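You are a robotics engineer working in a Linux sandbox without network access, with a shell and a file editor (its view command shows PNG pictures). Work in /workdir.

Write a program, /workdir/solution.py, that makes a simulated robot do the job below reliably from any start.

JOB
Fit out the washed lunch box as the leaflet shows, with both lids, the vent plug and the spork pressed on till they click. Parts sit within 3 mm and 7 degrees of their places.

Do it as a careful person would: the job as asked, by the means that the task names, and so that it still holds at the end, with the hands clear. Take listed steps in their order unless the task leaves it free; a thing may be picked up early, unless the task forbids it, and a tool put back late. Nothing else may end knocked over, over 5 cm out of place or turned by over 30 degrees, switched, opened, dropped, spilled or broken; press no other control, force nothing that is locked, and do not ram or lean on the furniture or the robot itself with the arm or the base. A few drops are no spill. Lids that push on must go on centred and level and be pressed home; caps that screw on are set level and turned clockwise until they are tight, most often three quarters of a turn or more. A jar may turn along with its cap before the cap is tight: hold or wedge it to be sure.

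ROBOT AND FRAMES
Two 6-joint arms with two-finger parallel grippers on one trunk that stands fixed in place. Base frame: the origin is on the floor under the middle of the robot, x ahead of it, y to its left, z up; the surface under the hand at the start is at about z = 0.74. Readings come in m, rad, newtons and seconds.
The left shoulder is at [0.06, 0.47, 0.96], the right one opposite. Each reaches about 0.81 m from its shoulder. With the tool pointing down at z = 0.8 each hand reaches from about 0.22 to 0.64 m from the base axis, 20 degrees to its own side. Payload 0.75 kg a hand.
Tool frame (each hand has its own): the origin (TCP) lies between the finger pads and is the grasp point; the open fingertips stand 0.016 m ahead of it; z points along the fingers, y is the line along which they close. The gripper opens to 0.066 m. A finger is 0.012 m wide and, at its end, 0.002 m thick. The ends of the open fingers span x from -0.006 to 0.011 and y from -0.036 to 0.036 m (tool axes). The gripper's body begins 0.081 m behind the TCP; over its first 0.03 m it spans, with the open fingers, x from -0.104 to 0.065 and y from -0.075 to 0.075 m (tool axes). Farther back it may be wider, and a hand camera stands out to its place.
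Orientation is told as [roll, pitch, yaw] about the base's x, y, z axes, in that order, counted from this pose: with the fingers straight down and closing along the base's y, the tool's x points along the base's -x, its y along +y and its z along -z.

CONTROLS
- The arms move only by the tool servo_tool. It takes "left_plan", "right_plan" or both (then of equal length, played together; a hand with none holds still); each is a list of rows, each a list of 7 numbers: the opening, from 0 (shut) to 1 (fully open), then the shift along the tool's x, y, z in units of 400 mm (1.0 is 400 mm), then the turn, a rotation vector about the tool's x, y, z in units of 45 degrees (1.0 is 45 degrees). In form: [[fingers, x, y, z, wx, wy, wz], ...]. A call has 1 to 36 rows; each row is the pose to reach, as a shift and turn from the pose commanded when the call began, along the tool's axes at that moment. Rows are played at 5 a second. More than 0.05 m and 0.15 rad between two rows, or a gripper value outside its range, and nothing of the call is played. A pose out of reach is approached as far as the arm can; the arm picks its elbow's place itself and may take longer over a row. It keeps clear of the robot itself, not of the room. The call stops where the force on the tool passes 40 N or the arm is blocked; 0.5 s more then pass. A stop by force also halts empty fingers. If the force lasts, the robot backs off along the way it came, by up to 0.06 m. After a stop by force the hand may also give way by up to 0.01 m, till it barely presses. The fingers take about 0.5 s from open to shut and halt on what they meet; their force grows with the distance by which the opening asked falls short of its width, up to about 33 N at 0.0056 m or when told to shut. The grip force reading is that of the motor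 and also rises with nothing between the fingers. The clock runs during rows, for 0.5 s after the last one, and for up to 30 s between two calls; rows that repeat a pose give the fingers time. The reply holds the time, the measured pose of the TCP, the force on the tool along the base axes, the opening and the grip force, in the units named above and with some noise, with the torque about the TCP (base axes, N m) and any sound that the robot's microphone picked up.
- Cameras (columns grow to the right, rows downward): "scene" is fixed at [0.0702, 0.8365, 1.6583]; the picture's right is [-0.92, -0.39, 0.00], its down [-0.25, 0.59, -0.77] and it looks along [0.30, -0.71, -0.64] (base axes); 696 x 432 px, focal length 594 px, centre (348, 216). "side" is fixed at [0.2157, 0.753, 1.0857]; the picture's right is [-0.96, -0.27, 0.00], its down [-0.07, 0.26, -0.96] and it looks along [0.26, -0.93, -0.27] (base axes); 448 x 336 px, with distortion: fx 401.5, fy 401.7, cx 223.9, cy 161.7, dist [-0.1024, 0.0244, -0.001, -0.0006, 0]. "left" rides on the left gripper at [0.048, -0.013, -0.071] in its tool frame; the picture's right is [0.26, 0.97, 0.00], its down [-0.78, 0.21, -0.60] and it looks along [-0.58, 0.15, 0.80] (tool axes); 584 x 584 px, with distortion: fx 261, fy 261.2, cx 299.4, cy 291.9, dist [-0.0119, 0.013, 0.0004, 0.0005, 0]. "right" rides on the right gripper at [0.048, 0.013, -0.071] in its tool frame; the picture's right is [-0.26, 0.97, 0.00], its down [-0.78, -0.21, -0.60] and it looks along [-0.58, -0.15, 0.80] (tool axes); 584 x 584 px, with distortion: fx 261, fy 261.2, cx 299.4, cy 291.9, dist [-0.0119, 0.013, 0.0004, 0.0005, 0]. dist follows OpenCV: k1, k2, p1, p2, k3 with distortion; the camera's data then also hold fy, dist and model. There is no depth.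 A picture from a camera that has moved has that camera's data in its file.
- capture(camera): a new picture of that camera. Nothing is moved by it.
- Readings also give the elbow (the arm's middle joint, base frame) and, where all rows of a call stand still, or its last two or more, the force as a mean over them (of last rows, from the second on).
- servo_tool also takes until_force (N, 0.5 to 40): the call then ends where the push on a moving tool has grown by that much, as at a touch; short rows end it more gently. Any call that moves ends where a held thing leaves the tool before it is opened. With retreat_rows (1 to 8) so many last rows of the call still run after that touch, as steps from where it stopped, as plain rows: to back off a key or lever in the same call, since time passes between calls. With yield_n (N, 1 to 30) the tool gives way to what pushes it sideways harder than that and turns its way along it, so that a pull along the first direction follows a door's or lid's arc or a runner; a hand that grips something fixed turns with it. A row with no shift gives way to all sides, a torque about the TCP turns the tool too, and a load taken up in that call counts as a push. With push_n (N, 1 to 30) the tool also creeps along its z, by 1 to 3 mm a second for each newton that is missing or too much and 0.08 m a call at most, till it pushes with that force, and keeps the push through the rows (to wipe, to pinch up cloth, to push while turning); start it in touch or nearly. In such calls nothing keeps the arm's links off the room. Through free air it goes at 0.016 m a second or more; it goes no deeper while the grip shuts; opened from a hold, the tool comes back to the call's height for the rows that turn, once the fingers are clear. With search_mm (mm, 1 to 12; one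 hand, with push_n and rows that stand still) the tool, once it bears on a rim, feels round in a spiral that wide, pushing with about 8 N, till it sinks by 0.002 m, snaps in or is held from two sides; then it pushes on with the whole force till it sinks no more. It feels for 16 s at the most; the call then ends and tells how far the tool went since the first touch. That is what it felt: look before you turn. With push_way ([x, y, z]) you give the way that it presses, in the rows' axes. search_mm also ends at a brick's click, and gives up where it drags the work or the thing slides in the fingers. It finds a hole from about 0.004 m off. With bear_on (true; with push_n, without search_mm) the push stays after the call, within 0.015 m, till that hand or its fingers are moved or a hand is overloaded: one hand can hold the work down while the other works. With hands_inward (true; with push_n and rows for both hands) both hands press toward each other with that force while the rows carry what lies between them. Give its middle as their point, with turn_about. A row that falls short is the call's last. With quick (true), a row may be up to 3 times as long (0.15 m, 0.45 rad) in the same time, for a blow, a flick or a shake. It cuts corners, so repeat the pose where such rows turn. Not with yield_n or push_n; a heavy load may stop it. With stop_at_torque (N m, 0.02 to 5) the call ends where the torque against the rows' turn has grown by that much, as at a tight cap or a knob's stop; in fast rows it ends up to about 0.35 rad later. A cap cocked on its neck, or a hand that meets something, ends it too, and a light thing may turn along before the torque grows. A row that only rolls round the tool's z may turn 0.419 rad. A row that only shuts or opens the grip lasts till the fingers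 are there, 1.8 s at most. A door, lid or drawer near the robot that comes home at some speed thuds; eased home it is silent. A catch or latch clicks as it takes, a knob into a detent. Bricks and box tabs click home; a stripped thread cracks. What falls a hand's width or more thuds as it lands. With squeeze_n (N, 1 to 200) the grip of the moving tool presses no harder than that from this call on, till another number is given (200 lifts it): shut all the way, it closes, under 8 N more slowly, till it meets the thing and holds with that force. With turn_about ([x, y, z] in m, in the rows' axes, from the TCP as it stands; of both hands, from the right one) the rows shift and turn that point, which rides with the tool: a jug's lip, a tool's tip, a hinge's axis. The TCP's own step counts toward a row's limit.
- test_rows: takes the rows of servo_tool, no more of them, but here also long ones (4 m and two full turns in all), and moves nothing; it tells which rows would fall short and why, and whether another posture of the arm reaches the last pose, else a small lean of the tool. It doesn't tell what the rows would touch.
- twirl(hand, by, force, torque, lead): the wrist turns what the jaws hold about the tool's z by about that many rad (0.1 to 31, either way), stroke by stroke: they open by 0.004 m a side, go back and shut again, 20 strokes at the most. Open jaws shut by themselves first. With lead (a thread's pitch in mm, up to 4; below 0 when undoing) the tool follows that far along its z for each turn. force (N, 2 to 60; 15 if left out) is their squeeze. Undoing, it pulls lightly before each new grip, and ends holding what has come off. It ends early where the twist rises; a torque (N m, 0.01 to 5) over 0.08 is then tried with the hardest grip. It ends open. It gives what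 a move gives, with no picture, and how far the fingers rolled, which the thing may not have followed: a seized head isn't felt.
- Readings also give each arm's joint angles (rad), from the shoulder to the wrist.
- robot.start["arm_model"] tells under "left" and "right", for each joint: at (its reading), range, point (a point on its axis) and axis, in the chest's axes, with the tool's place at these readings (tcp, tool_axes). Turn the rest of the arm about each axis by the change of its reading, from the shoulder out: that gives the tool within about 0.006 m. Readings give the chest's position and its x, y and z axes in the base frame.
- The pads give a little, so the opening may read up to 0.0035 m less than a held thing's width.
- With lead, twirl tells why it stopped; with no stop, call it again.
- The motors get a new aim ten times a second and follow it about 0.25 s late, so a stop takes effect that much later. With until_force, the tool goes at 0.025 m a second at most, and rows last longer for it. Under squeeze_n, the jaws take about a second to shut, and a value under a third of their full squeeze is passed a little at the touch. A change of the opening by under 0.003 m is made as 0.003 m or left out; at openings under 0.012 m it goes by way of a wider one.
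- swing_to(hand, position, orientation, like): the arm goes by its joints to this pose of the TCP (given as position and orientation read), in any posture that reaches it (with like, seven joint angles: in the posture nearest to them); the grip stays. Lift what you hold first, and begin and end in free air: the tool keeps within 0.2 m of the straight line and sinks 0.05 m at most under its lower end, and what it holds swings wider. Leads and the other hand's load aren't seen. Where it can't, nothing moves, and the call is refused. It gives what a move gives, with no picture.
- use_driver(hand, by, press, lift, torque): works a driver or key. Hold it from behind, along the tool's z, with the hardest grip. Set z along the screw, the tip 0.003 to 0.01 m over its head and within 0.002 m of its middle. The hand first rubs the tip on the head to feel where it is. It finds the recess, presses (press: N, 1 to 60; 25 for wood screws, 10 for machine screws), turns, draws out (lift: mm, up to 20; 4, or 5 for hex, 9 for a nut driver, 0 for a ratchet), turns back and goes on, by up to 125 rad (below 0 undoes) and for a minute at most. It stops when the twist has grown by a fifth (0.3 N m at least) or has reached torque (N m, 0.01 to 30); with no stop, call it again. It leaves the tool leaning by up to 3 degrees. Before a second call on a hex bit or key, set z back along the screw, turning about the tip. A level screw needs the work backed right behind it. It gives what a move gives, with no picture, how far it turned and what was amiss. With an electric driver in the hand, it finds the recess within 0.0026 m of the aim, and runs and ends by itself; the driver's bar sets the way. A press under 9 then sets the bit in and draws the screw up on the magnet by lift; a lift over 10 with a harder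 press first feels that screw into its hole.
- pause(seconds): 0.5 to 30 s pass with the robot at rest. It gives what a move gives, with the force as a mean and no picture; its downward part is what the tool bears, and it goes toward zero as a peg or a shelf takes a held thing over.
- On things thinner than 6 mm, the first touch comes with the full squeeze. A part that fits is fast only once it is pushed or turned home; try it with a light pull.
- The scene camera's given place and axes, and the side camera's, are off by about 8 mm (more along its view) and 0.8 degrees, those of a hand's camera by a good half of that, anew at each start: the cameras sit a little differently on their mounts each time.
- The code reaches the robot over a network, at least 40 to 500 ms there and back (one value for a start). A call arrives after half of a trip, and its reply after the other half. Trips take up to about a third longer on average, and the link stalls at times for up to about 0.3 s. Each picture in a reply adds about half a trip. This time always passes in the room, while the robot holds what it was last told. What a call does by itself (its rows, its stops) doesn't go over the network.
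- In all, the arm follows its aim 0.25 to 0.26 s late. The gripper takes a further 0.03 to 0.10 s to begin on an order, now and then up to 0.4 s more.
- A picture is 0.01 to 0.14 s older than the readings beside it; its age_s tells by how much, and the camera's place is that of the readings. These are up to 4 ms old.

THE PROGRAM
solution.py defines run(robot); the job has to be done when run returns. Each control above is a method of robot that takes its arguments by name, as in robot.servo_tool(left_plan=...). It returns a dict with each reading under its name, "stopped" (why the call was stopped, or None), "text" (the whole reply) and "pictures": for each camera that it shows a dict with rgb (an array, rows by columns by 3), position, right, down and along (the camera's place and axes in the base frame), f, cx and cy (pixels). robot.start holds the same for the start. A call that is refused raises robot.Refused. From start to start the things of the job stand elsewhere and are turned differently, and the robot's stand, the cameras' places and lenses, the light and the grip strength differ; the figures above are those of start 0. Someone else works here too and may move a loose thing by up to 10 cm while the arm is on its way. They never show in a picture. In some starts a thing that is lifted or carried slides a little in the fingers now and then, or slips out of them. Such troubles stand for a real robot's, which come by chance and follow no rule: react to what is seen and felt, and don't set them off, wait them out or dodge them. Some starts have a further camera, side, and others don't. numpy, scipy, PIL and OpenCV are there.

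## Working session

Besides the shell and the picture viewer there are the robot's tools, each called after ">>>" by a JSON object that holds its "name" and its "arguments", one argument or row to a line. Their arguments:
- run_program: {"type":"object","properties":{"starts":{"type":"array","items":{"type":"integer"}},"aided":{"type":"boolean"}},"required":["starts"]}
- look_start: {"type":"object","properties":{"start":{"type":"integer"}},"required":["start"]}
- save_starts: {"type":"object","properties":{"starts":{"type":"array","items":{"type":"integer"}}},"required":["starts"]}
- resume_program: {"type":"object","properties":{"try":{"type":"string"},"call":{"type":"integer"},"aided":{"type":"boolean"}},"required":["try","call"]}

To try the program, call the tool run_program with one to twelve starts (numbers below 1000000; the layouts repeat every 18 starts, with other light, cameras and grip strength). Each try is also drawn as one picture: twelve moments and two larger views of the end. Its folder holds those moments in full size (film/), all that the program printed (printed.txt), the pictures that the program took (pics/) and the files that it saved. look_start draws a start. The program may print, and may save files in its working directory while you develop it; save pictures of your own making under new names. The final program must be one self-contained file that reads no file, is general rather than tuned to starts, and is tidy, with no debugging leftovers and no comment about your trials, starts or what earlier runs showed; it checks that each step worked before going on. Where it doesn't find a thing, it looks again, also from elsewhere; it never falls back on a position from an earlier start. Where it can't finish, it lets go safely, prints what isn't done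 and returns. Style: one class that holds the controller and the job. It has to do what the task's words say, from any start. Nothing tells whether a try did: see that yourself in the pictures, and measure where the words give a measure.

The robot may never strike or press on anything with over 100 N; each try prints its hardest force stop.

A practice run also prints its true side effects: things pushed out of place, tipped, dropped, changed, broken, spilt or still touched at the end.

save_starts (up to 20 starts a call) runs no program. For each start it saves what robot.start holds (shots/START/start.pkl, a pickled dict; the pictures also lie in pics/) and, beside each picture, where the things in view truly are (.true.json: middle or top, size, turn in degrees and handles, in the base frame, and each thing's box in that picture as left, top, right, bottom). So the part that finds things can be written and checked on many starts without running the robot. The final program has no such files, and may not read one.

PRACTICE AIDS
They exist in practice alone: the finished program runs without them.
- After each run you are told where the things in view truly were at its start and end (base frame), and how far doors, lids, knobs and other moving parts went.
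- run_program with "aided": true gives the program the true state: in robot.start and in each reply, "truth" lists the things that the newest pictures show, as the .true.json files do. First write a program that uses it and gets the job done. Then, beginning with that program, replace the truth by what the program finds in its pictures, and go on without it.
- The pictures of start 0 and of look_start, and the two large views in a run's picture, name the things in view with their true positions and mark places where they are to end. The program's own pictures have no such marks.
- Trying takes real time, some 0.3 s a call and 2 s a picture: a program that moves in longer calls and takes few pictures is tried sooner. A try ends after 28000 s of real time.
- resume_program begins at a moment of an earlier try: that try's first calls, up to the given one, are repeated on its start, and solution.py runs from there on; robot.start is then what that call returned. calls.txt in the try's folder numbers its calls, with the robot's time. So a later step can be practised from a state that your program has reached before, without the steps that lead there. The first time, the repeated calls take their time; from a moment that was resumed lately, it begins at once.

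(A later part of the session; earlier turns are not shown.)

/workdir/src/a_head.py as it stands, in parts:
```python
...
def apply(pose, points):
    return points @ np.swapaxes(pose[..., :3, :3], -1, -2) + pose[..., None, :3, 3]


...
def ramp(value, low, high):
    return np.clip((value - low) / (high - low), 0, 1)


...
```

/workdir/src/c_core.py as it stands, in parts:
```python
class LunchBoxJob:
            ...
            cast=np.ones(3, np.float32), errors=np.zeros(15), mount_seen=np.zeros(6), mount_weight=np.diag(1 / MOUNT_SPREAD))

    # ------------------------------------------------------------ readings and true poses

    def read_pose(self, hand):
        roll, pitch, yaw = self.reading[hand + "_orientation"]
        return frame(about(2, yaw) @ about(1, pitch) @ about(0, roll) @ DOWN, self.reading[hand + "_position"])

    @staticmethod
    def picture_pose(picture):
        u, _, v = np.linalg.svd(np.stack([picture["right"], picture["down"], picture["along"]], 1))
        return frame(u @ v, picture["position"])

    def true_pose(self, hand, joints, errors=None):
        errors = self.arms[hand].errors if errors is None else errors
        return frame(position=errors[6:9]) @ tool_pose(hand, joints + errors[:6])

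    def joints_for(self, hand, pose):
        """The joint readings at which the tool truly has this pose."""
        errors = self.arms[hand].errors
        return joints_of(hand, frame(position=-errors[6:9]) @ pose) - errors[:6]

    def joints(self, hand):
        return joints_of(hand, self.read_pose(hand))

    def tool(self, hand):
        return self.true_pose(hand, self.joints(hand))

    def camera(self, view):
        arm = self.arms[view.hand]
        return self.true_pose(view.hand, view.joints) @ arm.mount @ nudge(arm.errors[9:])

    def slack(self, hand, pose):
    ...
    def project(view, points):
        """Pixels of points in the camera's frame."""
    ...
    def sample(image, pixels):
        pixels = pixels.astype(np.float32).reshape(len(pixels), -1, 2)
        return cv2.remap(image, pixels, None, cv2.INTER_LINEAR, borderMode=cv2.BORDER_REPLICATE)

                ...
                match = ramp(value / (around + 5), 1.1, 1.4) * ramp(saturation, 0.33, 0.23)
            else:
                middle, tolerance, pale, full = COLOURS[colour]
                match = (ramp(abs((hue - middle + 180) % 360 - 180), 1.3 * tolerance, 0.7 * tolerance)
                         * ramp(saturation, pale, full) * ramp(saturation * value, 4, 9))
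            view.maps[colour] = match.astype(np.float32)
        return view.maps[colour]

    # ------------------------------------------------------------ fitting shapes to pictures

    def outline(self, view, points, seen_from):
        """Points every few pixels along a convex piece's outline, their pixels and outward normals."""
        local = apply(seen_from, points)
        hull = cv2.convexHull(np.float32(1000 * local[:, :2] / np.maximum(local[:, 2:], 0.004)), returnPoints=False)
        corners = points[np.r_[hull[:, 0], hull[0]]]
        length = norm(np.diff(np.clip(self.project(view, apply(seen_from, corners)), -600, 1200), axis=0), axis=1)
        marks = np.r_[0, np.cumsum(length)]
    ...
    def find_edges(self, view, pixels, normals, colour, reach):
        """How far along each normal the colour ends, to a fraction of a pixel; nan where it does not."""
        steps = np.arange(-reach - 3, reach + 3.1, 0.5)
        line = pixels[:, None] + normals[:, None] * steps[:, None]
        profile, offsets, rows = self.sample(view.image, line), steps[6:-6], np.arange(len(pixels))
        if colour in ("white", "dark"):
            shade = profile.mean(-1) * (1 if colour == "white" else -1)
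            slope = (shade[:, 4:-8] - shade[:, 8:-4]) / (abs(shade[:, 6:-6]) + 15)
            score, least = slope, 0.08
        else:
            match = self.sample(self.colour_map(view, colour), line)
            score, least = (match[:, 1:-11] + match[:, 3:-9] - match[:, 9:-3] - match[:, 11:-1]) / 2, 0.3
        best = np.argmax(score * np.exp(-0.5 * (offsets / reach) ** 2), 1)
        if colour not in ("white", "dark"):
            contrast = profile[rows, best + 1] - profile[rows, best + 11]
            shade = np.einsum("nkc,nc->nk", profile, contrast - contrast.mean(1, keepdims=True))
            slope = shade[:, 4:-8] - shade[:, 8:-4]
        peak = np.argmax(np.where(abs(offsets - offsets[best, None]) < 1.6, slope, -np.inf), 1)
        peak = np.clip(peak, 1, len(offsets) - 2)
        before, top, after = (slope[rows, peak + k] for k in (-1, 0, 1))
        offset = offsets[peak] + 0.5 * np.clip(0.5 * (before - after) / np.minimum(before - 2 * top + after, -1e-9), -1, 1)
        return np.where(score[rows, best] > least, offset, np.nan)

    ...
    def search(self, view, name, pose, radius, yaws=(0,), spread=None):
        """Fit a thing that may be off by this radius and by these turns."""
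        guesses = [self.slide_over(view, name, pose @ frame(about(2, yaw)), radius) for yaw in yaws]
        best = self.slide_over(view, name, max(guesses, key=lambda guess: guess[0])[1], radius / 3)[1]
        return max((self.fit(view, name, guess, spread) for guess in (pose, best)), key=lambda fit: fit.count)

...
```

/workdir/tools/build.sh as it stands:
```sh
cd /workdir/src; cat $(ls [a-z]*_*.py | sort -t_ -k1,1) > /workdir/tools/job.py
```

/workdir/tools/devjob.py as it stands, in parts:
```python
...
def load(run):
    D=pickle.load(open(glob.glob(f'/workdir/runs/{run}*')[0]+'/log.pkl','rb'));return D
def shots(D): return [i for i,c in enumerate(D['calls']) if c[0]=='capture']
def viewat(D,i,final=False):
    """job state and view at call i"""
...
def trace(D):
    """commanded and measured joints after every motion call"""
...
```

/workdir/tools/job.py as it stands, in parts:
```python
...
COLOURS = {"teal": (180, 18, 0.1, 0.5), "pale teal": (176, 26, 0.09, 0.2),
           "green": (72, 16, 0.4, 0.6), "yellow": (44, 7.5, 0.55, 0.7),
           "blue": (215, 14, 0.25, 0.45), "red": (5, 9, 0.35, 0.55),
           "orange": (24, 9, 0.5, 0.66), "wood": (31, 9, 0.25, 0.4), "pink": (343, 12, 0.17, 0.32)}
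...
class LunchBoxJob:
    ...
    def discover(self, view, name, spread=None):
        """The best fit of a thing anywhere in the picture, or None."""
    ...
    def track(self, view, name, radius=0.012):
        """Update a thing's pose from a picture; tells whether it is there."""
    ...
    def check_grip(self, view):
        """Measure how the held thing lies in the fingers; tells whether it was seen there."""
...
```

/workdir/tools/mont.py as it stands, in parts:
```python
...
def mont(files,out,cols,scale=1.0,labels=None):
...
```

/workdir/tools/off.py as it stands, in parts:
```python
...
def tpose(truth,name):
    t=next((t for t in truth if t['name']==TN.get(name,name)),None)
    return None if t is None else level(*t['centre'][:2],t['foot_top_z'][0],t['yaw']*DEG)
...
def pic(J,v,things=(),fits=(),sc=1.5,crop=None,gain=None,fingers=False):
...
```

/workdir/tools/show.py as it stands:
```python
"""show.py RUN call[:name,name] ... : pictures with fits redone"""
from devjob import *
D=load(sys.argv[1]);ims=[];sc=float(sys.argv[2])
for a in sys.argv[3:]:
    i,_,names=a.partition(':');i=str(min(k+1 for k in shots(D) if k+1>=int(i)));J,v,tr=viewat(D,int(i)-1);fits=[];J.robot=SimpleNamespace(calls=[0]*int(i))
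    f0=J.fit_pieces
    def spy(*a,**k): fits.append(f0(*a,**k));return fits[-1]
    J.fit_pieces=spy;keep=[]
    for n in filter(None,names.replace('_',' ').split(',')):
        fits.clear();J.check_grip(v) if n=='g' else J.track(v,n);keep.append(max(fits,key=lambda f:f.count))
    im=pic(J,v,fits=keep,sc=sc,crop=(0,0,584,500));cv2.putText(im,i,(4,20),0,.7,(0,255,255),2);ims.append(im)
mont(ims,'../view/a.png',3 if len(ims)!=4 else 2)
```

```bash
cd /workdir/tools; cat > t11.py <<'E'
from devjob import *
D=load(sys.argv[1]);tr=trace(D);a,b=int(sys.argv[2]),int(sys.argv[3]);prev=None
for t in tr:
    if a<=t.i+1<=b and prev is not None and prev.h==t.h:
        print(t.i+1,t.rows,'t%.1f'%t.rec['time'],'dcmd',(t.cmd-prev.cmd)*1000,'dq',(t.q-prev.q)*1000,'lag',(t.q-t.cmd)*1000,'dp',(t.pose-prev.pose)[:3,3]*1000)
    prev=t
E
python3 t11.py 013 84 113; python3 t11.py 013 183 205
```

```text
85 2 t155.7 dcmd [ 6.4  0.   0.   3.8  5.7 -5.4] dq [ 7.5  1.2 -3.2  1.2  2.8 -1.7] lag [ -2.9   3.5  21.5  -3.3 -12.    0.8] dp [3.7 1.8 0.3]
86 5 t157.4 dcmd [  0.   29.7  51.6  -0.1 -78.7   0.4] dq [  0.6  36.1  24.8   0.3 -58.7   0.1] lag [-2.3 10.  -5.3 -2.9  8.   0.4] dp [  0.7  -0.8 -26.1]
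87 2 t158.4 dcmd [-0.6  0.   0.  -0.4 10.8 -2. ] dq [-0.5  1.4  0.4  1.3  7.1 -0.7] lag [-2.2 11.4 -4.9 -1.1  4.3  1.8] dp [-0.8  1.5 -0.8]
88 2 t159.5 dcmd [-0.6  0.   0.  -0.4  2.3 -2.5] dq [ 0.1  0.4  1.1  0.  -0.2 -5.9] lag [-1.5 11.8 -3.8 -0.7  1.8 -1.6] dp [-0.1  0.3 -0.5]
90 7 t162.0 dcmd [   0.    78.7   41.2   -0.2 -114.6    0.5] dq [   0.2   75.7   44.9    2.2 -112.4   -1.4] lag [-1.3  8.8 -0.1  1.6  3.9 -3.5] dp [ -0.9   2.  -52.3]
91 2 t163.1 dcmd [-1.6 -0.  -0.  -0.1 -8.2  2.4] dq [ 0.2  1.5  0.7  1.8 -4.7  1.4] lag [ 0.6 10.3  0.6  3.5  7.4 -4.5] dp [ 0.6 -0.2 -1. ]
92 2 t164.1 dcmd [-2.2 -0.  -0.  -1.1 -5.9  0.6] dq [ 0.1  2.4  0.3 -2.9 -6.3  6. ] lag [ 2.9 12.7  0.9  1.8  7.   0.8] dp [-0.1 -0.9 -1.4]
93 2 t165.2 dcmd [-1.2 -0.  -0.  -0.9 -2.2 -2.5] dq [-0.3  1.1 -1.3 -1.9 -6.6  0.3] lag [ 3.8 13.8 -0.4  0.8  2.6  3.6] dp [ 0.3 -1.6 -0.3]
94 2 t166.3 dcmd [-0.5  0.   0.  -0.3  5.3 -1.7] dq [ 0.3 -1.8 11.   0.7 -7.3 -0.3] lag [ 4.6 12.  10.7  1.9 -9.9  4.9] dp [-0.7  1.8 -2. ]
95 2 t167.4 dcmd [-0.9 -0.  -0.  -0.5 -2.8 -1.9] dq [-2.8  1.  -2.3  0.4  3.3 -2.8] lag [ 2.8 13.   8.4  2.8 -3.9  4.1] dp [-1.2 -0.6  0.1]
96 2 t168.4 dcmd [ 1.1 -0.  -0.   0.9 -3.5 -0.8] dq [0. 0. 0. 0. 0. 0.] lag [ 1.7 13.   8.4  1.8 -0.4  4.9] dp [0. 0. 0.]
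97 2 t169.5 dcmd [ 1.1 -0.  -0.   0.9 -3.5 -0.8] dq [ -0.2   1.1  -1.5   2.8  -4.1 -10.4] lag [ 0.4 14.1  6.9  3.7 -1.  -4.7] dp [ 0.9 -0.8 -0.2]
98 2 t170.6 dcmd [-0.1  0.   0.   1.2  1.9  6.2] dq [ 0.5 -1.   2.1 -4.4 -2.5 11.2] lag [ 1.1 13.1  9.  -1.9 -5.5  0.3] dp [-0.5 -0.2 -0.1]
99 2 t171.7 dcmd [ 1.2  0.   0.   1.1  1.9 -0.3] dq [-0.4  0.7 -1.3  2.6  2.1 -1.4] lag [-0.6 13.9  7.7 -0.4 -5.4 -0.8] dp [0.2 0.2 0. ]
101 2 t173.1 dcmd [ 1.2  0.   0.   0.4  3.  -0.7] dq [ 0.1 -0.1  0.6  0.  -0.5  0.1] lag [-1.7 13.7  8.4 -0.7 -8.8 -0.1] dp [ 0.   0.1 -0.1]
102 2 t174.2 dcmd [ 1.1  0.   0.   0.3  2.6 -0.7] dq [-0.4  0.1  0.5  0.8 10.5 -0.4] lag [-3.2 13.9  8.8 -0.2 -0.9  0.2] dp [-1.1  2.  -0.1]
103 2 t175.3 dcmd [ 1.3 -0.  -0.   0.5 -8.6 -1.3] dq [ 2.8  1.2 -2.   0.6 -1.4  0.5] lag [-1.7 15.1  6.8 -0.2  6.2  2.1] dp [ 1.7  0.1 -0.1]
104 2 t176.4 dcmd [-1.2 -0.  -0.  -1.  -5.2 -1. ] dq [  1.3  -1.3   2.2  -1.4 -13.9  -0.6] lag [ 0.8 13.7  9.  -0.5 -2.5  2.5] dp [ 1.4 -1.8  0. ]
105 2 t177.4 dcmd [-2.   0.   0.  -1.3  6.3  1. ] dq [-0.2  0.7 -1.7  1.   4.9 -2.5] lag [ 2.5 14.5  7.3  1.8 -3.9 -0.9] dp [-0.2  0.5  0.1]
106 2 t178.5 dcmd [-2.1  0.   0.  -1.1  3.4  2.3] dq [-0.7  0.1  0.5 -0.8 -0.6  5.6] lag [ 3.9 14.6  7.8  2.1 -7.9  2.3] dp [-0.5 -0.2 -0.2]
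107 2 t179.6 dcmd [-1.   0.   0.  -1.2  3.1 -2. ] dq [-3.6  0.  -1.2 -1.2 13.9 -2.7] lag [ 1.4 14.6  6.6  2.1  2.9  1.6] dp [-2.9  1.1  0.4]
108 2 t180.7 dcmd [ 2.2 -0.  -0.   1.3 -8.7 -0.9] dq [-1.   1.2 -2.9 -0.9 -1.2 -0.6] lag [-1.8 15.9  3.7 -0.1 10.4  1.9] dp [-0.1 -1.2  0.1]
109 2 t181.8 dcmd [ 3.2 -0.  -0.   2.  -4.2 -0.1] dq [  1.1  -1.1   1.5   4.2 -13.6  -4. ] lag [-3.8 14.8  5.2  2.1  0.9 -1.9] dp [ 2.3 -1.5  0.1]
110 2 t182.8 dcmd [0.8 0.  0.  0.3 7.9 1.8] dq [ 0.1 -0.5  1.5  2.1 -1.4 -1.9] lag [-4.6 14.2  6.7  3.9 -8.3 -5.6] dp [ 0.3  0.3 -0.1]
111 3 t184.1 dcmd [  0.   13.1   1.1   0.  -16.6  -0. ] dq [  0.3   1.2   2.7   0.4 -11.2   0.7] lag [-4.3  2.3  8.3  4.3 -3.  -5. ] dp [ 0.7 -0.9 -1.4]
112 2 t185.2 dcmd [ -0.    5.1   1.1   0.  -11.2  -0. ] dq [ 0.9  9.4 -0.9 -3.2 -4.7  3.1] lag [-3.4  6.6  6.3  1.1  3.6 -1.9] dp [-0.3  0.3 -4.7]
113 2 t186.3 dcmd [ 0.   5.6  0.9 -0.  -6.1  0. ] dq [-0.2 -0.4  1.1  1.1 -5.  -0.9] lag [-3.6  0.6  6.4  2.2  4.7 -2.7] dp [ 0.4 -0.6 -0.1]
183 2 t269.2 dcmd [ -0.6   0.    0.   -2.4  17.2 -20.8] dq [  0.   -2.4   6.8  -1.2   6.8 -11.1] lag [-1.4 36.7  3.  -0.8 -1.2  9.5] dp [-1.8  2.4 -1. ]
184 4 t270.7 dcmd [  0.   55.6  33.1  -1.6 -61.9  13.4] dq [ -0.2  25.9  31.3   2.1 -57.8  -2.4] lag [-1.6  7.   1.1  2.9  2.9 -6.3] dp [  0.4   0.  -22.8]
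185 2 t271.8 dcmd [-1.8  0.   0.  -1.4  4.5 -7.6] dq [-0.1 -0.9  7.  -4.7 -2.7  3. ] lag [ 0.1  6.1  8.1 -0.5 -4.4  4.3] dp [-1.5  0.7 -1.6]
186 2 t272.9 dcmd [-0.3  0.  -0.  -0.2 -1.5 -7.8] dq [  0.1  -0.3   1.7   2.9   0.  -10. ] lag [ 0.5  5.8  9.8  2.6 -2.9  2.1] dp [ 0.2  0.7 -0.4]
187 2 t274.0 dcmd [-1.6 -0.  -0.   0.  -3.7 -0.8] dq [ 0.  -0.1  0.9  0.3 -0.8 -2.1] lag [ 2.1  5.7 10.7  2.8  0.1  0.8] dp [ 0.   0.1 -0.2]
188 2 t275.1 dcmd [-1.8 -0.  -0.   0.2 -4.1  0.8] dq [-1.5  3.6 -2.8  0.1  2.3 -1.4] lag [ 2.4  9.4  7.9  2.8  6.5 -1.4] dp [-0.7 -0.4 -1.2]
189 2 t276.1 dcmd [-0.6 -0.  -0.   0.9 -4.9  1.5] dq [-0.7  0.7 -0.4 -3.4 -7.9  7.5] lag [ 2.3 10.1  7.5 -1.6  3.5  4.5] dp [ 0.  -1.9 -0.1]
190 2 t277.2 dcmd [ 1.2  0.   0.   1.5  3.  -3.1] dq [ 0.4  0.7 -0.7  1.5  0.8 -9.1] lag [ 1.5 10.8  6.8 -1.6  1.3 -1.4] dp [ 0.4  0.3 -0.2]
191 2 t278.3 dcmd [0.  0.  0.  1.8 2.6 3.7] dq [-0.7 -0.5  1.2  1.5 -1.3  3.7] lag [ 0.8 10.3  8.  -1.9 -2.6 -1.5] dp [-0.1  0.  -0.1]
192 2 t279.4 dcmd [ 0.3  0.   0.   1.2  2.5 -0.1] dq [ 1.1  0.9  2.1 -2.3  1.7  4.2] lag [ 1.6 11.3 10.2 -5.4 -3.5  2.7] dp [-0.4  1.  -1.2]
193 2 t280.4 dcmd [ 0.2 -0.  -0.   1.  -2.5 -2.1] dq [ 0.1 -0.2  0.7 -0.  -0.5  0.1] lag [ 1.5 11.1 10.9 -6.5 -1.5  5. ] dp [ 0.   0.1 -0.1]
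194 2 t281.5 dcmd [ 0.1 -0.  -0.   1.  -2.8 -2.2] dq [ 0.  -0.3  0.9  0.3  0.4 -0.1] lag [ 1.4 10.7 11.8 -7.1  1.7  7.1] dp [-0.1  0.3 -0.1]
196 2 t283.0 dcmd [  0.8 -67.8  25.6  -9.8 -10.5  19.4] dq [ -0.2 -42.   19.    1.4 -12.3   7.9] lag [ 0.4 36.6  5.2  4.2 -0.  -4.5] dp [ 0.8 -1.  17.7]
197 3 t284.2 dcmd [ -0.   43.9  15.4  -0.9 -31.2   2. ] dq [ -0.1  13.3  16.7  -3.5 -29.1   2.8] lag [ 0.3  6.   6.5  1.6  2.  -3.7] dp [ -0.8   0.  -11.8]
199 2 t285.7 dcmd [ 0.   3.8  5.1 -0.3 -7.3  0.5] dq [-0.4  5.5 -0.2  0.6 -6.6  0.3] lag [-0.1  7.8  1.3  2.4  2.8 -3.9] dp [ 0.3 -0.7 -2.8]
200 2 t286.8 dcmd [-0.   4.9  3.5 -0.3 -7.3  0.5] dq [ -0.1   1.7   9.2  -0.4 -10.9   2.2] lag [-0.2  4.6  7.   2.2 -0.8 -2.2] dp [-0.5  0.6 -3.5]
201 2 t287.9 dcmd [  0.    3.9   5.3  -0.3 -10.    0.5] dq [ 0.2  3.1  2.  -0.1 -5.1  0.3] lag [-0.   3.7  3.7  2.4  4.1 -2.4] dp [ 0.1  0.  -2.2]
202 2 t288.9 dcmd [ 0.   4.   3.2 -0.3 -7.2  0.5] dq [  0.9   3.9   4.6  -0.9 -10.4   1.4] lag [ 0.8  3.7  5.1  1.8  0.9 -1.6] dp [ 0.4  0.  -3.3]
203 2 t290.0 dcmd [ 0.   4.1  3.2 -0.3 -8.3  0.5] dq [-0.6  3.7  3.4  0.  -7.1 -0.5] lag [ 0.3  3.3  5.3  2.1  2.  -2.6] dp [-0.3 -0.1 -2.9]
204 2 t291.1 dcmd [-0.   4.1  3.3 -0.3 -7.1  0.5] dq [-0.3  1.8  5.4  1.5 -9.7 -1. ] lag [-0.1  1.   7.4  3.8 -0.7 -4.2] dp [ 0.1  0.  -2.4]
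205 2 t292.2 dcmd [ 0.   4.2  5.3 -0.3 -9.7  0.5] dq [ 0.2  0.8 -0.8 -0.  -3.1  0.1] lag [ 0.1 -2.3  1.3  4.1  5.9 -4.7] dp [ 0.5 -0.6 -0.1]
```

```bash
cd /workdir/tools; python3 show.py 013 1.1 84:g 89:g 195:g 222:g 233:g 246:g
```

```text
[84] grip pot 50 0.32 [0.  0.  0.1 0.2 0.1 0.4] [0.4 0.1 0.4 0.3 0.7 1.3]
[89] grip pot 62 0.39 [-0.3  0.1  0.3 -0.1 -0.6 -0.1] [0.3 0.1 0.4 0.3 0.6 1.2]
[195] grip long divider 66 0.62 [-0.1  0.4  1.2 -0.1  2.9 -0.6] [0.1 0.1 0.4 0.1 0.4 0.1]
[222] grip short divider 79 0.94 [ 1.  -0.2 -1.1  0.2 -0.1  0.2] [0.2 0.2 1.1 0.1 0.5 0.1]
[233] grip short divider 37 0.44 [ 0.1  0.1 -0.8 -0.1  0.9 -0.4] [0.3 0.2 1.4 0.3 0.9 0.3]
[246] grip short divider 35 0.42 [ 0.1  0.1 -0.8 -0.3  0.7 -0.3] [0.3 0.2 1.5 0.7 1.4 0.4]
```

View /workdir/view/a.png

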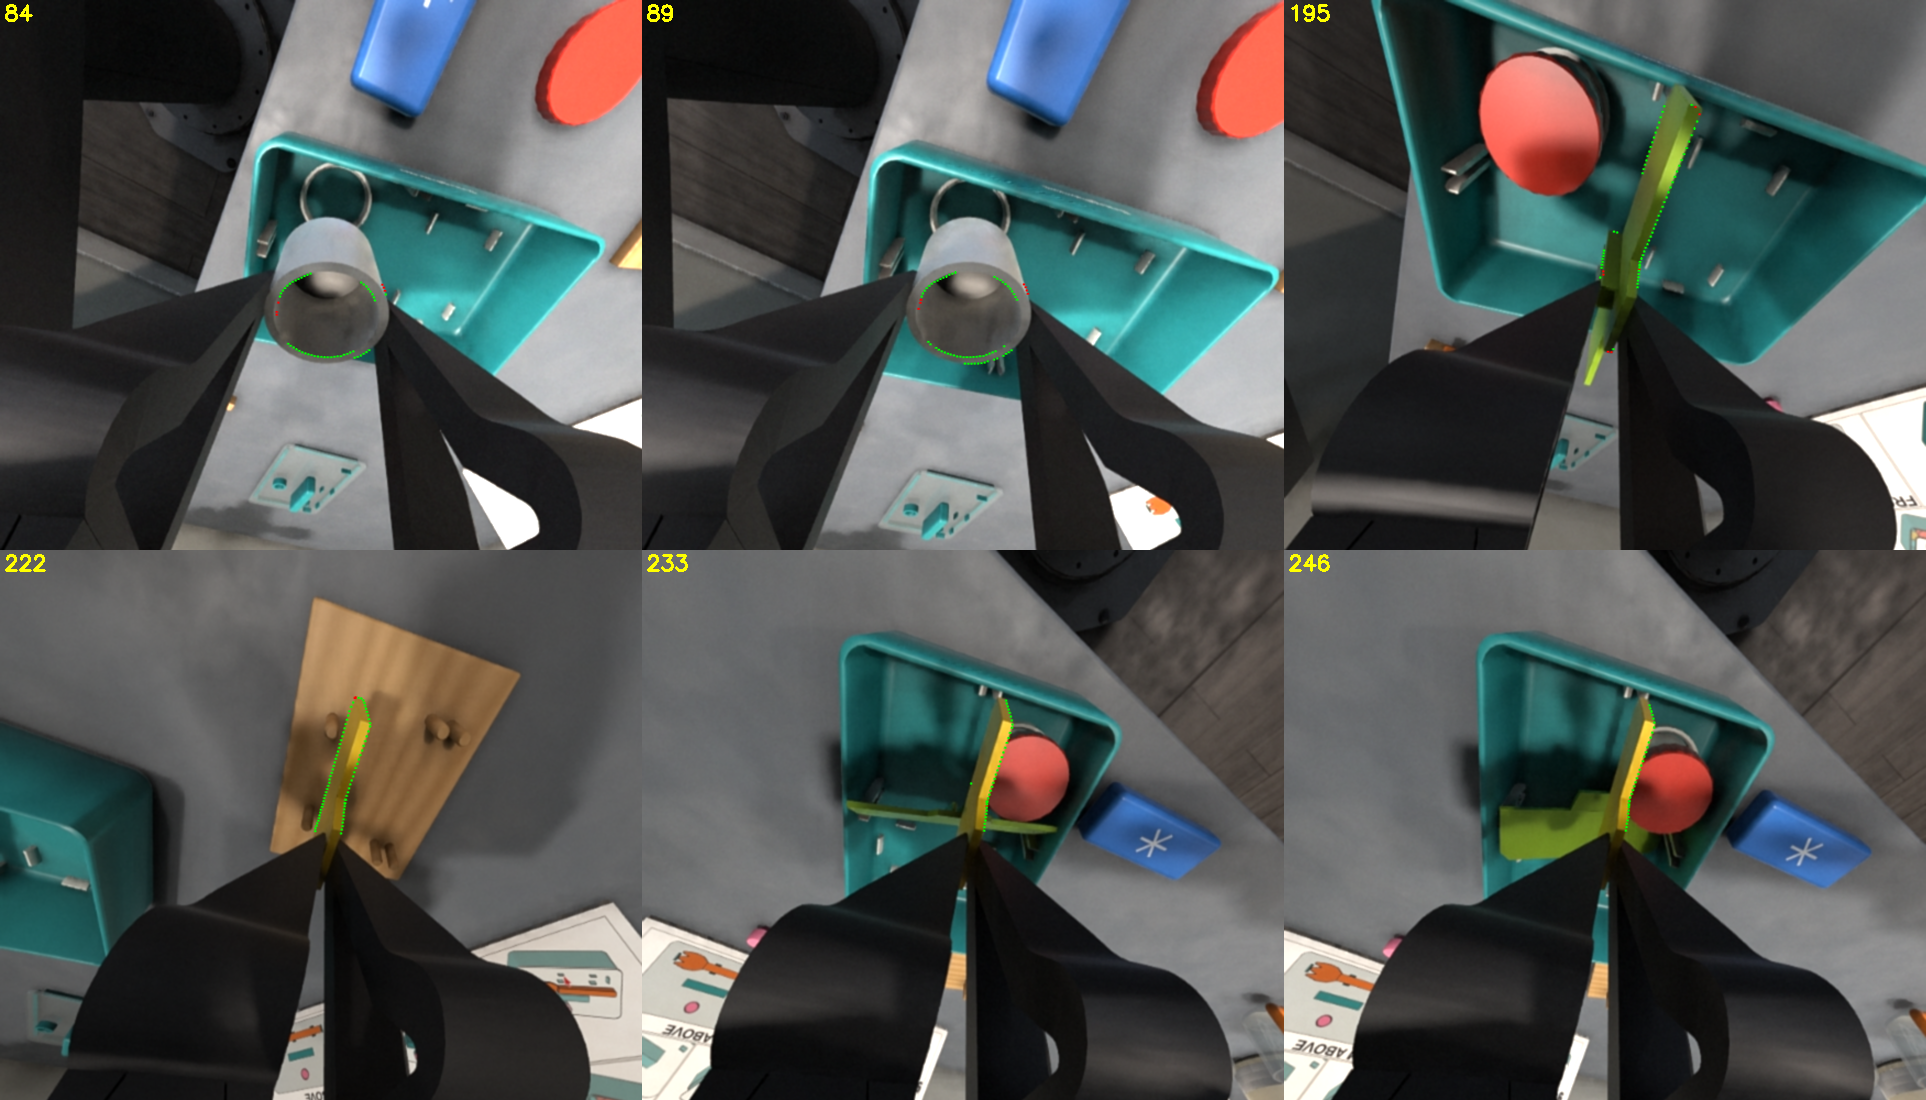

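```bash
cd /workdir/tools; cat > t12.py <<'E'
from devjob import *
D=load('013')
for i,nm in [(84,'g'),(89,'g'),(100,'g'),(82,'g'),(72,'pot'),(76,'pot'),(167,'long divider'),(171,'long divider'),(180,'g'),(182,'g'),(195,'g'),(212,'short divider'),(222,'g'),(224,'g'),(233,'g'),(246,'g'),(274,'g'),(317,'g'),(333,'g'),(358,'plug'),(382,'g'),(388,'g'),(50,'box'),(60,'g'),(100,'box'),(146,'box'),(195,'box'),(319,'box'),(333,'box')]:
    J,v,tr=viewat(D,i-1);J.robot=SimpleNamespace(calls=[0]*i)
    J.check_grip(v) if nm=='g' else J.track(v,nm)
E
python3 t12.py > /tmp/before.txt
cd ../src; python3 - <<'E'
s=open('c_core.py').read()
old=s[s.index("    @staticmethod\n    def colour_map"):s.index("    # ------------------------------------------------------------ fitting shapes")]
new='''    @staticmethod
    def colour_map(view, colour, lenient=False):
        """How well each pixel has this colour, from 0 to 1; lenient takes in shaded and blurred pixels."""
        if (colour, lenient) not in view.maps:
            hue, saturation, value = cv2.split(view.hsv)
            if colour == "white":
                around = cv2.morphologyEx(value, cv2.MORPH_OPEN, np.ones((13, 13), np.uint8))
                match = ramp(saturation, 0.33, 0.23) * (1 if lenient else ramp(value / (around + 5), 1.1, 1.4))
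            else:
                middle, tolerance, pale, full = COLOURS[colour]
                more, less = (12, 0.7) if lenient else (0, 1)
                match = (ramp(abs((hue - middle + 180) % 360 - 180) - more, 1.3 * tolerance, 0.7 * tolerance)
                         * ramp(saturation, less * pale, less * full) * ramp(saturation * value, 4, 9))
            view.maps[colour, lenient] = match.astype(np.float32)
        return view.maps[colour, lenient]

'''
s=s.replace(old,new)
old=s[s.index("        if colour in (\"white\", \"dark\"):\n"):s.index("        peak = np.argmax(np.where(abs(offsets")]
new='''        if colour in ("white", "dark"):
            shade = profile.mean(-1) * (1 if colour == "white" else -1)
            slope = (shade[:, 4:-8] - shade[:, 8:-4]) / (abs(shade[:, 6:-6]) + 15)
            if colour == "white":
                tint = self.sample(view.hsv[..., 1].copy(), line)
                slope = np.maximum(np.maximum(slope, -0.6 * slope), tint[:, 8:-4] - tint[:, 4:-8])
            score, least = slope, 0.06
        else:
            match = sum(self.sample(self.colour_map(view, colour, lenient), line) for lenient in (False, True))
            score, least = (match[:, 1:-11] + match[:, 3:-9] - match[:, 9:-3] - match[:, 11:-1]) / 2, 0.35
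        best = np.argmax(score * np.exp(-0.5 * (offsets / reach) ** 2), 1)
        if colour not in ("white", "dark"):
            contrast = profile[rows, best + 1] - profile[rows, best + 11]
            shade = np.einsum("nkc,nc->nk", profile, contrast - contrast.mean(1, keepdims=True))
            slope = shade[:, 4:-8] - shade[:, 8:-4]
'''
s=s.replace(old,new)
open('c_core.py','w').write(s)
E
sh ../tools/build.sh; cd ../tools; python3 t12.py > /tmp/after.txt; paste -d'\n' /tmp/before.txt /tmp/after.txt | cut -d']' -f1,2 | paste - - | column -t -s$'\t'
```

```text
bash: column: command not found
```

```bash
cd /workdir/tools; paste -d'|' <(cut -d']' -f1,2 /tmp/before.txt) <(cut -d']' -f2 /tmp/after.txt | sed 's/^ [a-z ]*//')
```

```text
[84] grip pot 50 0.32 [0.  0.  0.1 0.2 0.1 0.4|136 0.88 [ 0.4  0.  -0.2  0.   0.9 -0.2
[89] grip pot 62 0.39 [-0.3  0.1  0.3 -0.1 -0.6 -0.1|130 0.85 [ 0.   0.1  0.  -0.1  0.4 -0. 
[100] grip pot 123 0.79 [-0.1  0.1  0.1 -0.  -0.4 -0.1|139 0.9 [ 0.  -0.  -0.1  0.1 -0.2  0. 
[82] grip pot 147 0.94 [ 0.9 -0.2  0.6  0.   0.4  0.2|148 0.95 [ 0.8 -0.2  0.6  0.   0.3  0.1
[72] track pot 166 0.99 [ 0.2  0.5  2.  -0.  -0.1 -2.4|165 0.98 [ 0.2  0.5  2.  -0.  -0.1 -2.4
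[76] track pot 159 0.96 [ 0.2 -0.1 -0.2 -0.  -0.  -0.3|159 0.96 [ 0.2 -0.1 -0.2 -0.  -0.  -0.5
[167] track long divider 99 0.57 [-0.1  0.2  0.7 -0.1  0.2 -0.1|156 0.9 [-0.1  0.3  0.6  0.   0.1 -0.1
[171] track long divider 134 0.79 [ 0.3  0.3 -0.3  0.6 -0.2 -0. |153 0.91 [ 0.2 -0.  -0.9  0.  -0.2 -0. 
[180] grip long divider 105 0.91 [ 0.8  2.9 -0.6  0.   0.2 -0.1|106 0.91 [ 0.8  2.9 -0.7  0.   0.2 -0.1
[182] grip long divider 51 0.8 [-0.9  0.2  0.8 -0.1 -1.9  0.5|94 0.81 [ 0.1  0.  -0.1 -0.  -0.1  0. 
[195] grip long divider 66 0.62 [-0.1  0.4  1.2 -0.1  2.9 -0.6|76 0.84 [-0.4  0.4  2.2  0.2  2.5 -0.4
[212] track short divider 105 0.88 [ 0.5  1.2  0.3  0.  -0.  -0.5|105 0.87 [ 0.5  1.2  0.3  0.  -0.  -0.5
[222] grip short divider 79 0.94 [ 1.  -0.2 -1.1  0.2 -0.1  0.2|77 0.92 [ 0.9 -0.1 -0.8  0.2  0.4  0.1
[224] grip short divider 38 0.46 [-0.   0.1 -0.5 -0.8 -0.2 -0.1|61 0.73 [ 0.1  0.  -1.4  0.1  1.6 -0.6
[233] grip short divider 37 0.44 [ 0.1  0.1 -0.8 -0.1  0.9 -0.4|65 0.78 [ 0.2 -0.1 -1.8 -0.1  0.3 -0.3
[246] grip short divider 35 0.42 [ 0.1  0.1 -0.8 -0.3  0.7 -0.3|60 0.71 [ 0.2  0.  -1.7  0.1  1.2 -0.5
[274] grip ice pack 192 0.95 [ 0.8 -0.2 -0.4  0.6  0.2 -0.1|192 0.95 [ 0.8 -0.2 -0.4  0.6  0.2 -0.1
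[317] grip lid 332 0.89 [-0.6  0.2 -1.2 -0.   0.3  0.2|334 0.9 [-0.6  0.2 -1.2 -0.   0.3  0.2
[333] grip lid 292 0.77 [ 0.1  0.1 -0.1 -0.3  0.1 -0.1|298 0.79 [ 0.   0.1 -0.1 -0.3  0.1 -0.1
[358] track plug 45 0.94 [ 0.3  2.2 -0.2 -0.1 -0.1  4.3|44 0.92 [ 0.3  2.2 -0.2 -0.1 -0.1  4. 
[382] grip plug 23 0.92 [-0.1  0.2  0.7  0.1 -3.4  0.1|23 0.92 [-0.1  0.2  0.7  0.1 -3.5  0.1
[388] grip plug 26 0.68 [ 0.1  0.  -0.2  0.   0.3 -0. |27 0.71 [ 0.1  0.  -0.2  0.1 -0.  -0. 
[50] track box 111 0.68 [-2.3 -0.1  0.3 -0.   0.4  0.7|116 0.71 [-1.9  0.4  0.8 -0.1  0.1  1.3
[60] grip box 68 0.59 [ 0.6  0.1 -0.2  0.1 -1.1  0. |111 0.97 [ 0.5  0.1 -0.3  0.  -0.8  0. 
[100] track box 153 0.65 [-0.1 -0.1  0.2  0.2 -0.2  0. |216 0.93 [-0.2 -0.2  0.4  0.1 -0.1 -0.1
[146] track box 199 0.79 [-0.5 -0.2  0.1  0.1 -0.   0. |242 0.96 [-0.5 -0.2  0.1  0.1 -0.   0. 
[195] track box 287 0.81 [-0.3  0.1  0.3 -0.1  0.   0. |290 0.81 [-0.3  0.1  0.3 -0.1  0.   0. 
[319] track box 0 0.0 [-0.   0.  -0.9  0.   0.3  0. |0 0.0 [-0.   0.  -0.9  0.   0.3  0. 
[333] track box 0 0.0 [-0.   0.  -0.9  0.   0.3  0. |0 0.0 [-0.   0.  -0.9  0.   0.3  0. 
```

```bash
cd /workdir/tools; python3 show.py 013 1.5 319:g 333:g 358:lid 388:g,lid
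```

```text
[319] grip lid 295 0.79 [-0.   0.1  0.   0.  -0.1 -0.2] [0.1 0.  0.1 0.1 0.1 0.1]
[333] grip lid 298 0.79 [ 0.   0.1 -0.1 -0.3  0.1 -0.1] [0.1 0.  0.1 0.1 0.1 0.1]
[358] track lid 0 0.0 [-0.   0.  -0.9  0.   0.3  0. ] [10.  10.   0.7  0.3  0.3 10. ]
[388] grip plug 27 0.71 [ 0.1  0.  -0.2  0.1 -0.  -0. ] [0.2 0.1 0.6 0.9 1.6 1.4]
[388] track lid 664 0.83 [ 0.1  0.   0.5  0.  -0.   0.1] [0.1 0.1 0.1 0.1 0.1 0.1]
```

View /workdir/view/a.png

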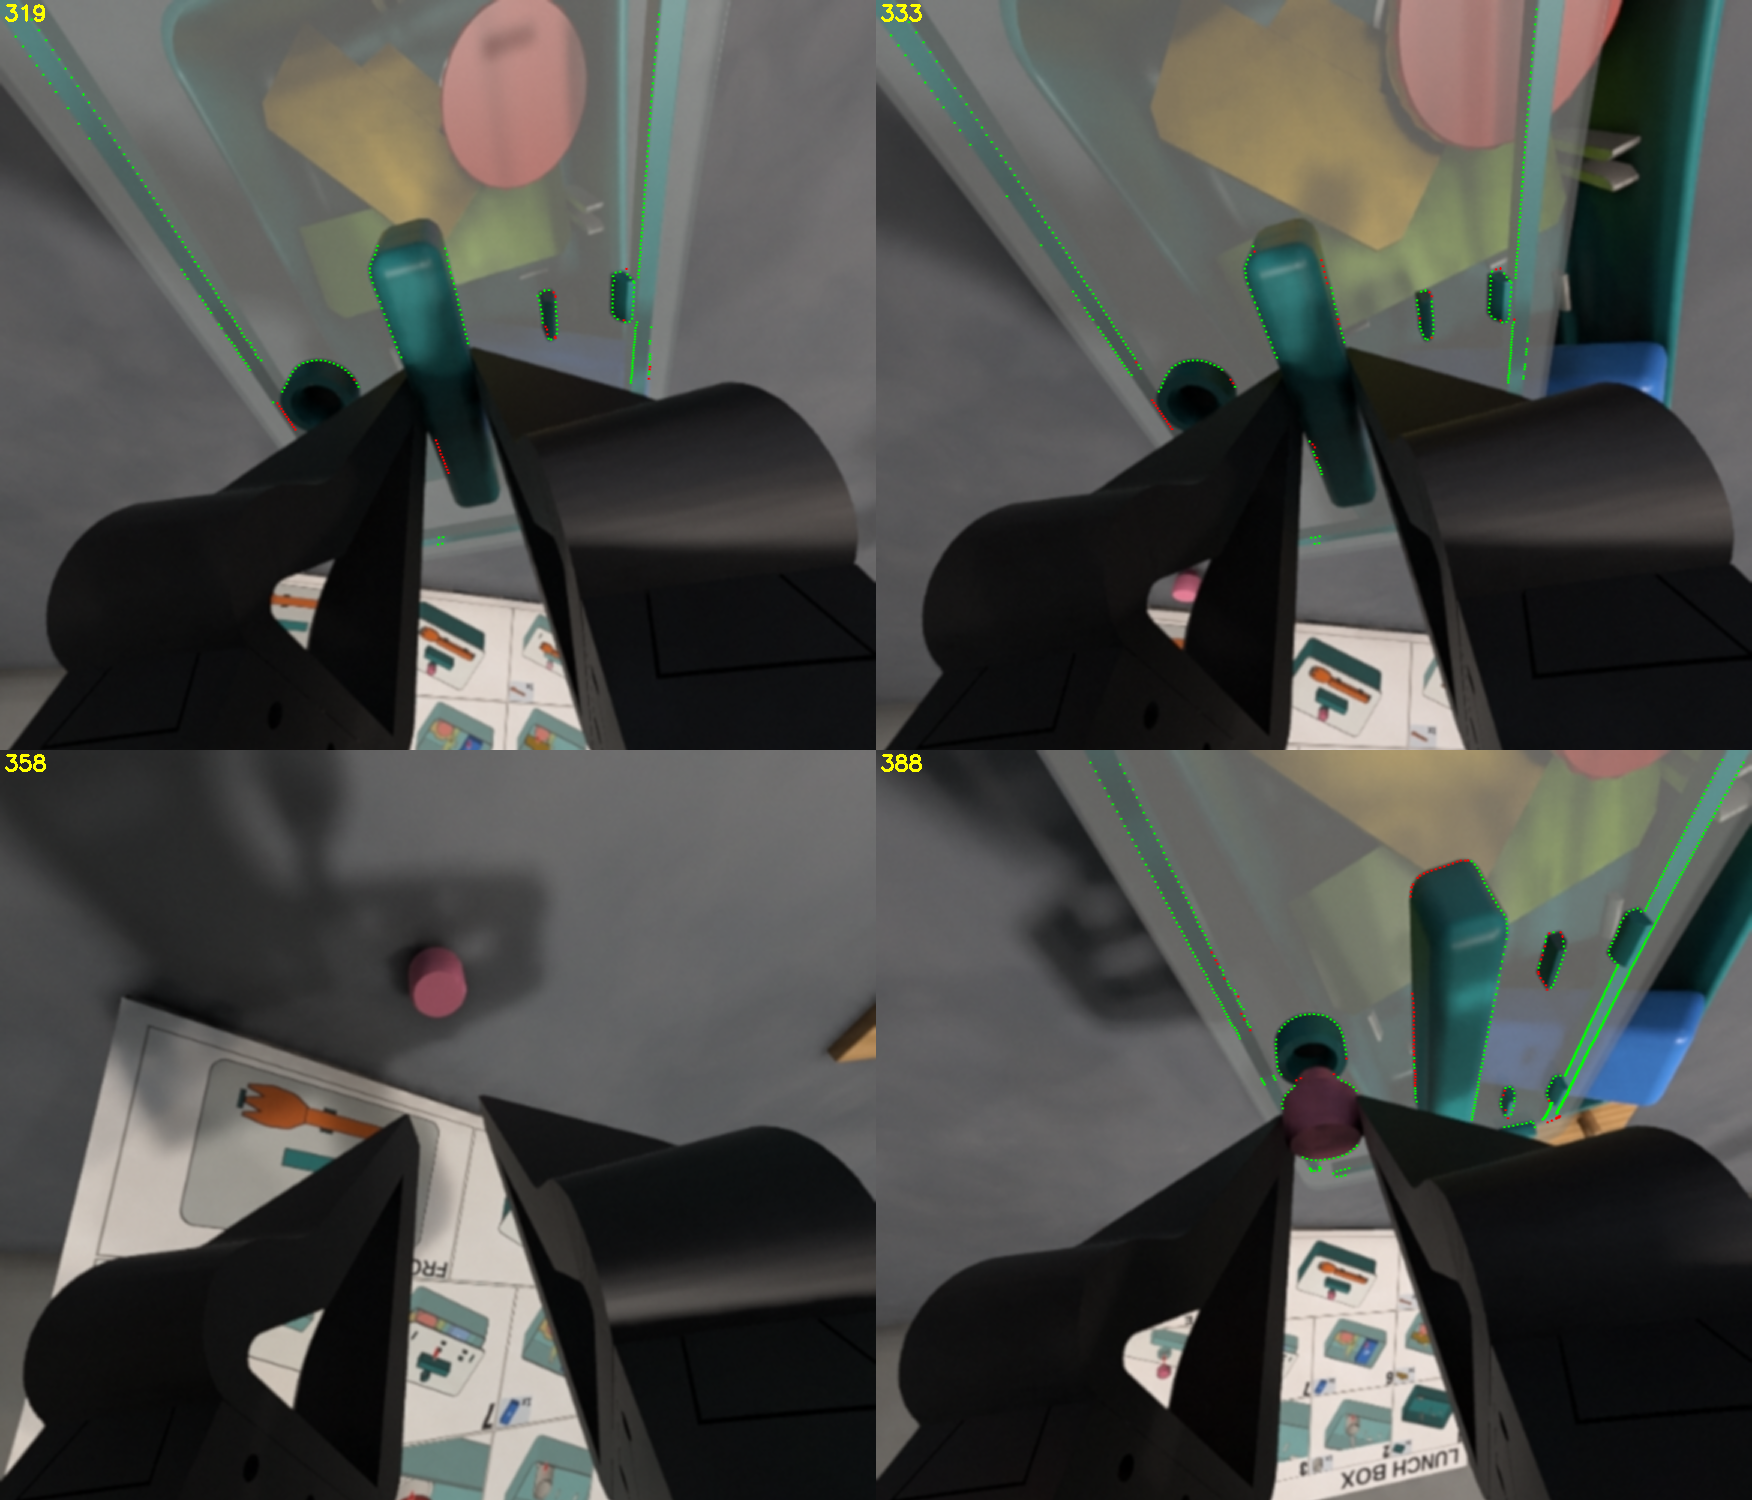

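```bash
cd /workdir/tools; cat > t13.py <<'E'
from devjob import *
D=load('013');ims=[]
for i in shots(D)[:18]:
    J,v,tr=viewat(D,i,True);J.robot=SimpleNamespace(calls=[0]*i)
    t=[t for t in tr if t['name']=='spork']
    if not t: continue
    T=tpose(tr,'spork');uv=J.project(v,apply(inv(J.camera(v)),T[None,:3,3]))[0]
    if not ((uv>0)&(uv<584)).all(): continue
    f=J.search(v,'spork',T,.02);d=J.discover(v,'spork');print(i,uv,f.count,f.support,d and (d.count,d.support),T[:3,3]*1000, v.hsv[int(uv[1]),int(uv[0])]*(1,100,1))
    c=np.clip(uv,70,514);ims.append(pic(J,v,fits=[f],sc=3,crop=(c[0]-70,c[1]-70,c[0]+70,c[1]+70))[:419,:419])
mont(ims[:8],'../view/a.png',4)
E
python3 t13.py
```

```text
9 [49.2 24.6] 102 0.9444444444444444 None [ 299. -267.  752.] [23.2 73.3 76.4]
17 [230.8 345.2] 52 0.9285714285714286 (53, np.float64(0.8983050847457628)) [ 299. -267.  752.] [ 26.   84.8 220.1]
19 [552.2 278.4] 0 0.0 None [ 299. -267.  752.] [186.8   0.9  14.6]
28 [ 74.8 127.5] 46 0.8070175438596491 None [ 299. -267.  752.] [ 25.5  68.6 112.1]
32 [ 61.1 200.3] 48 0.6575342465753424 None [ 299. -267.  752.] [ 26.   87.4 200.9]
34 [280.2 341.3] 36 0.6428571428571429 None [ 299. -267.  752.] [ 26.1  87.2 224.2]
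36 [489.  232.4] 64 0.6597938144329897 None [ 299. -267.  752.] [ 26.7  86.6 217.5]
43 [ 91.2 162.4] 40 0.6153846153846154 None [ 299. -267.  752.] [ 26.1  84.5 202.6]
```

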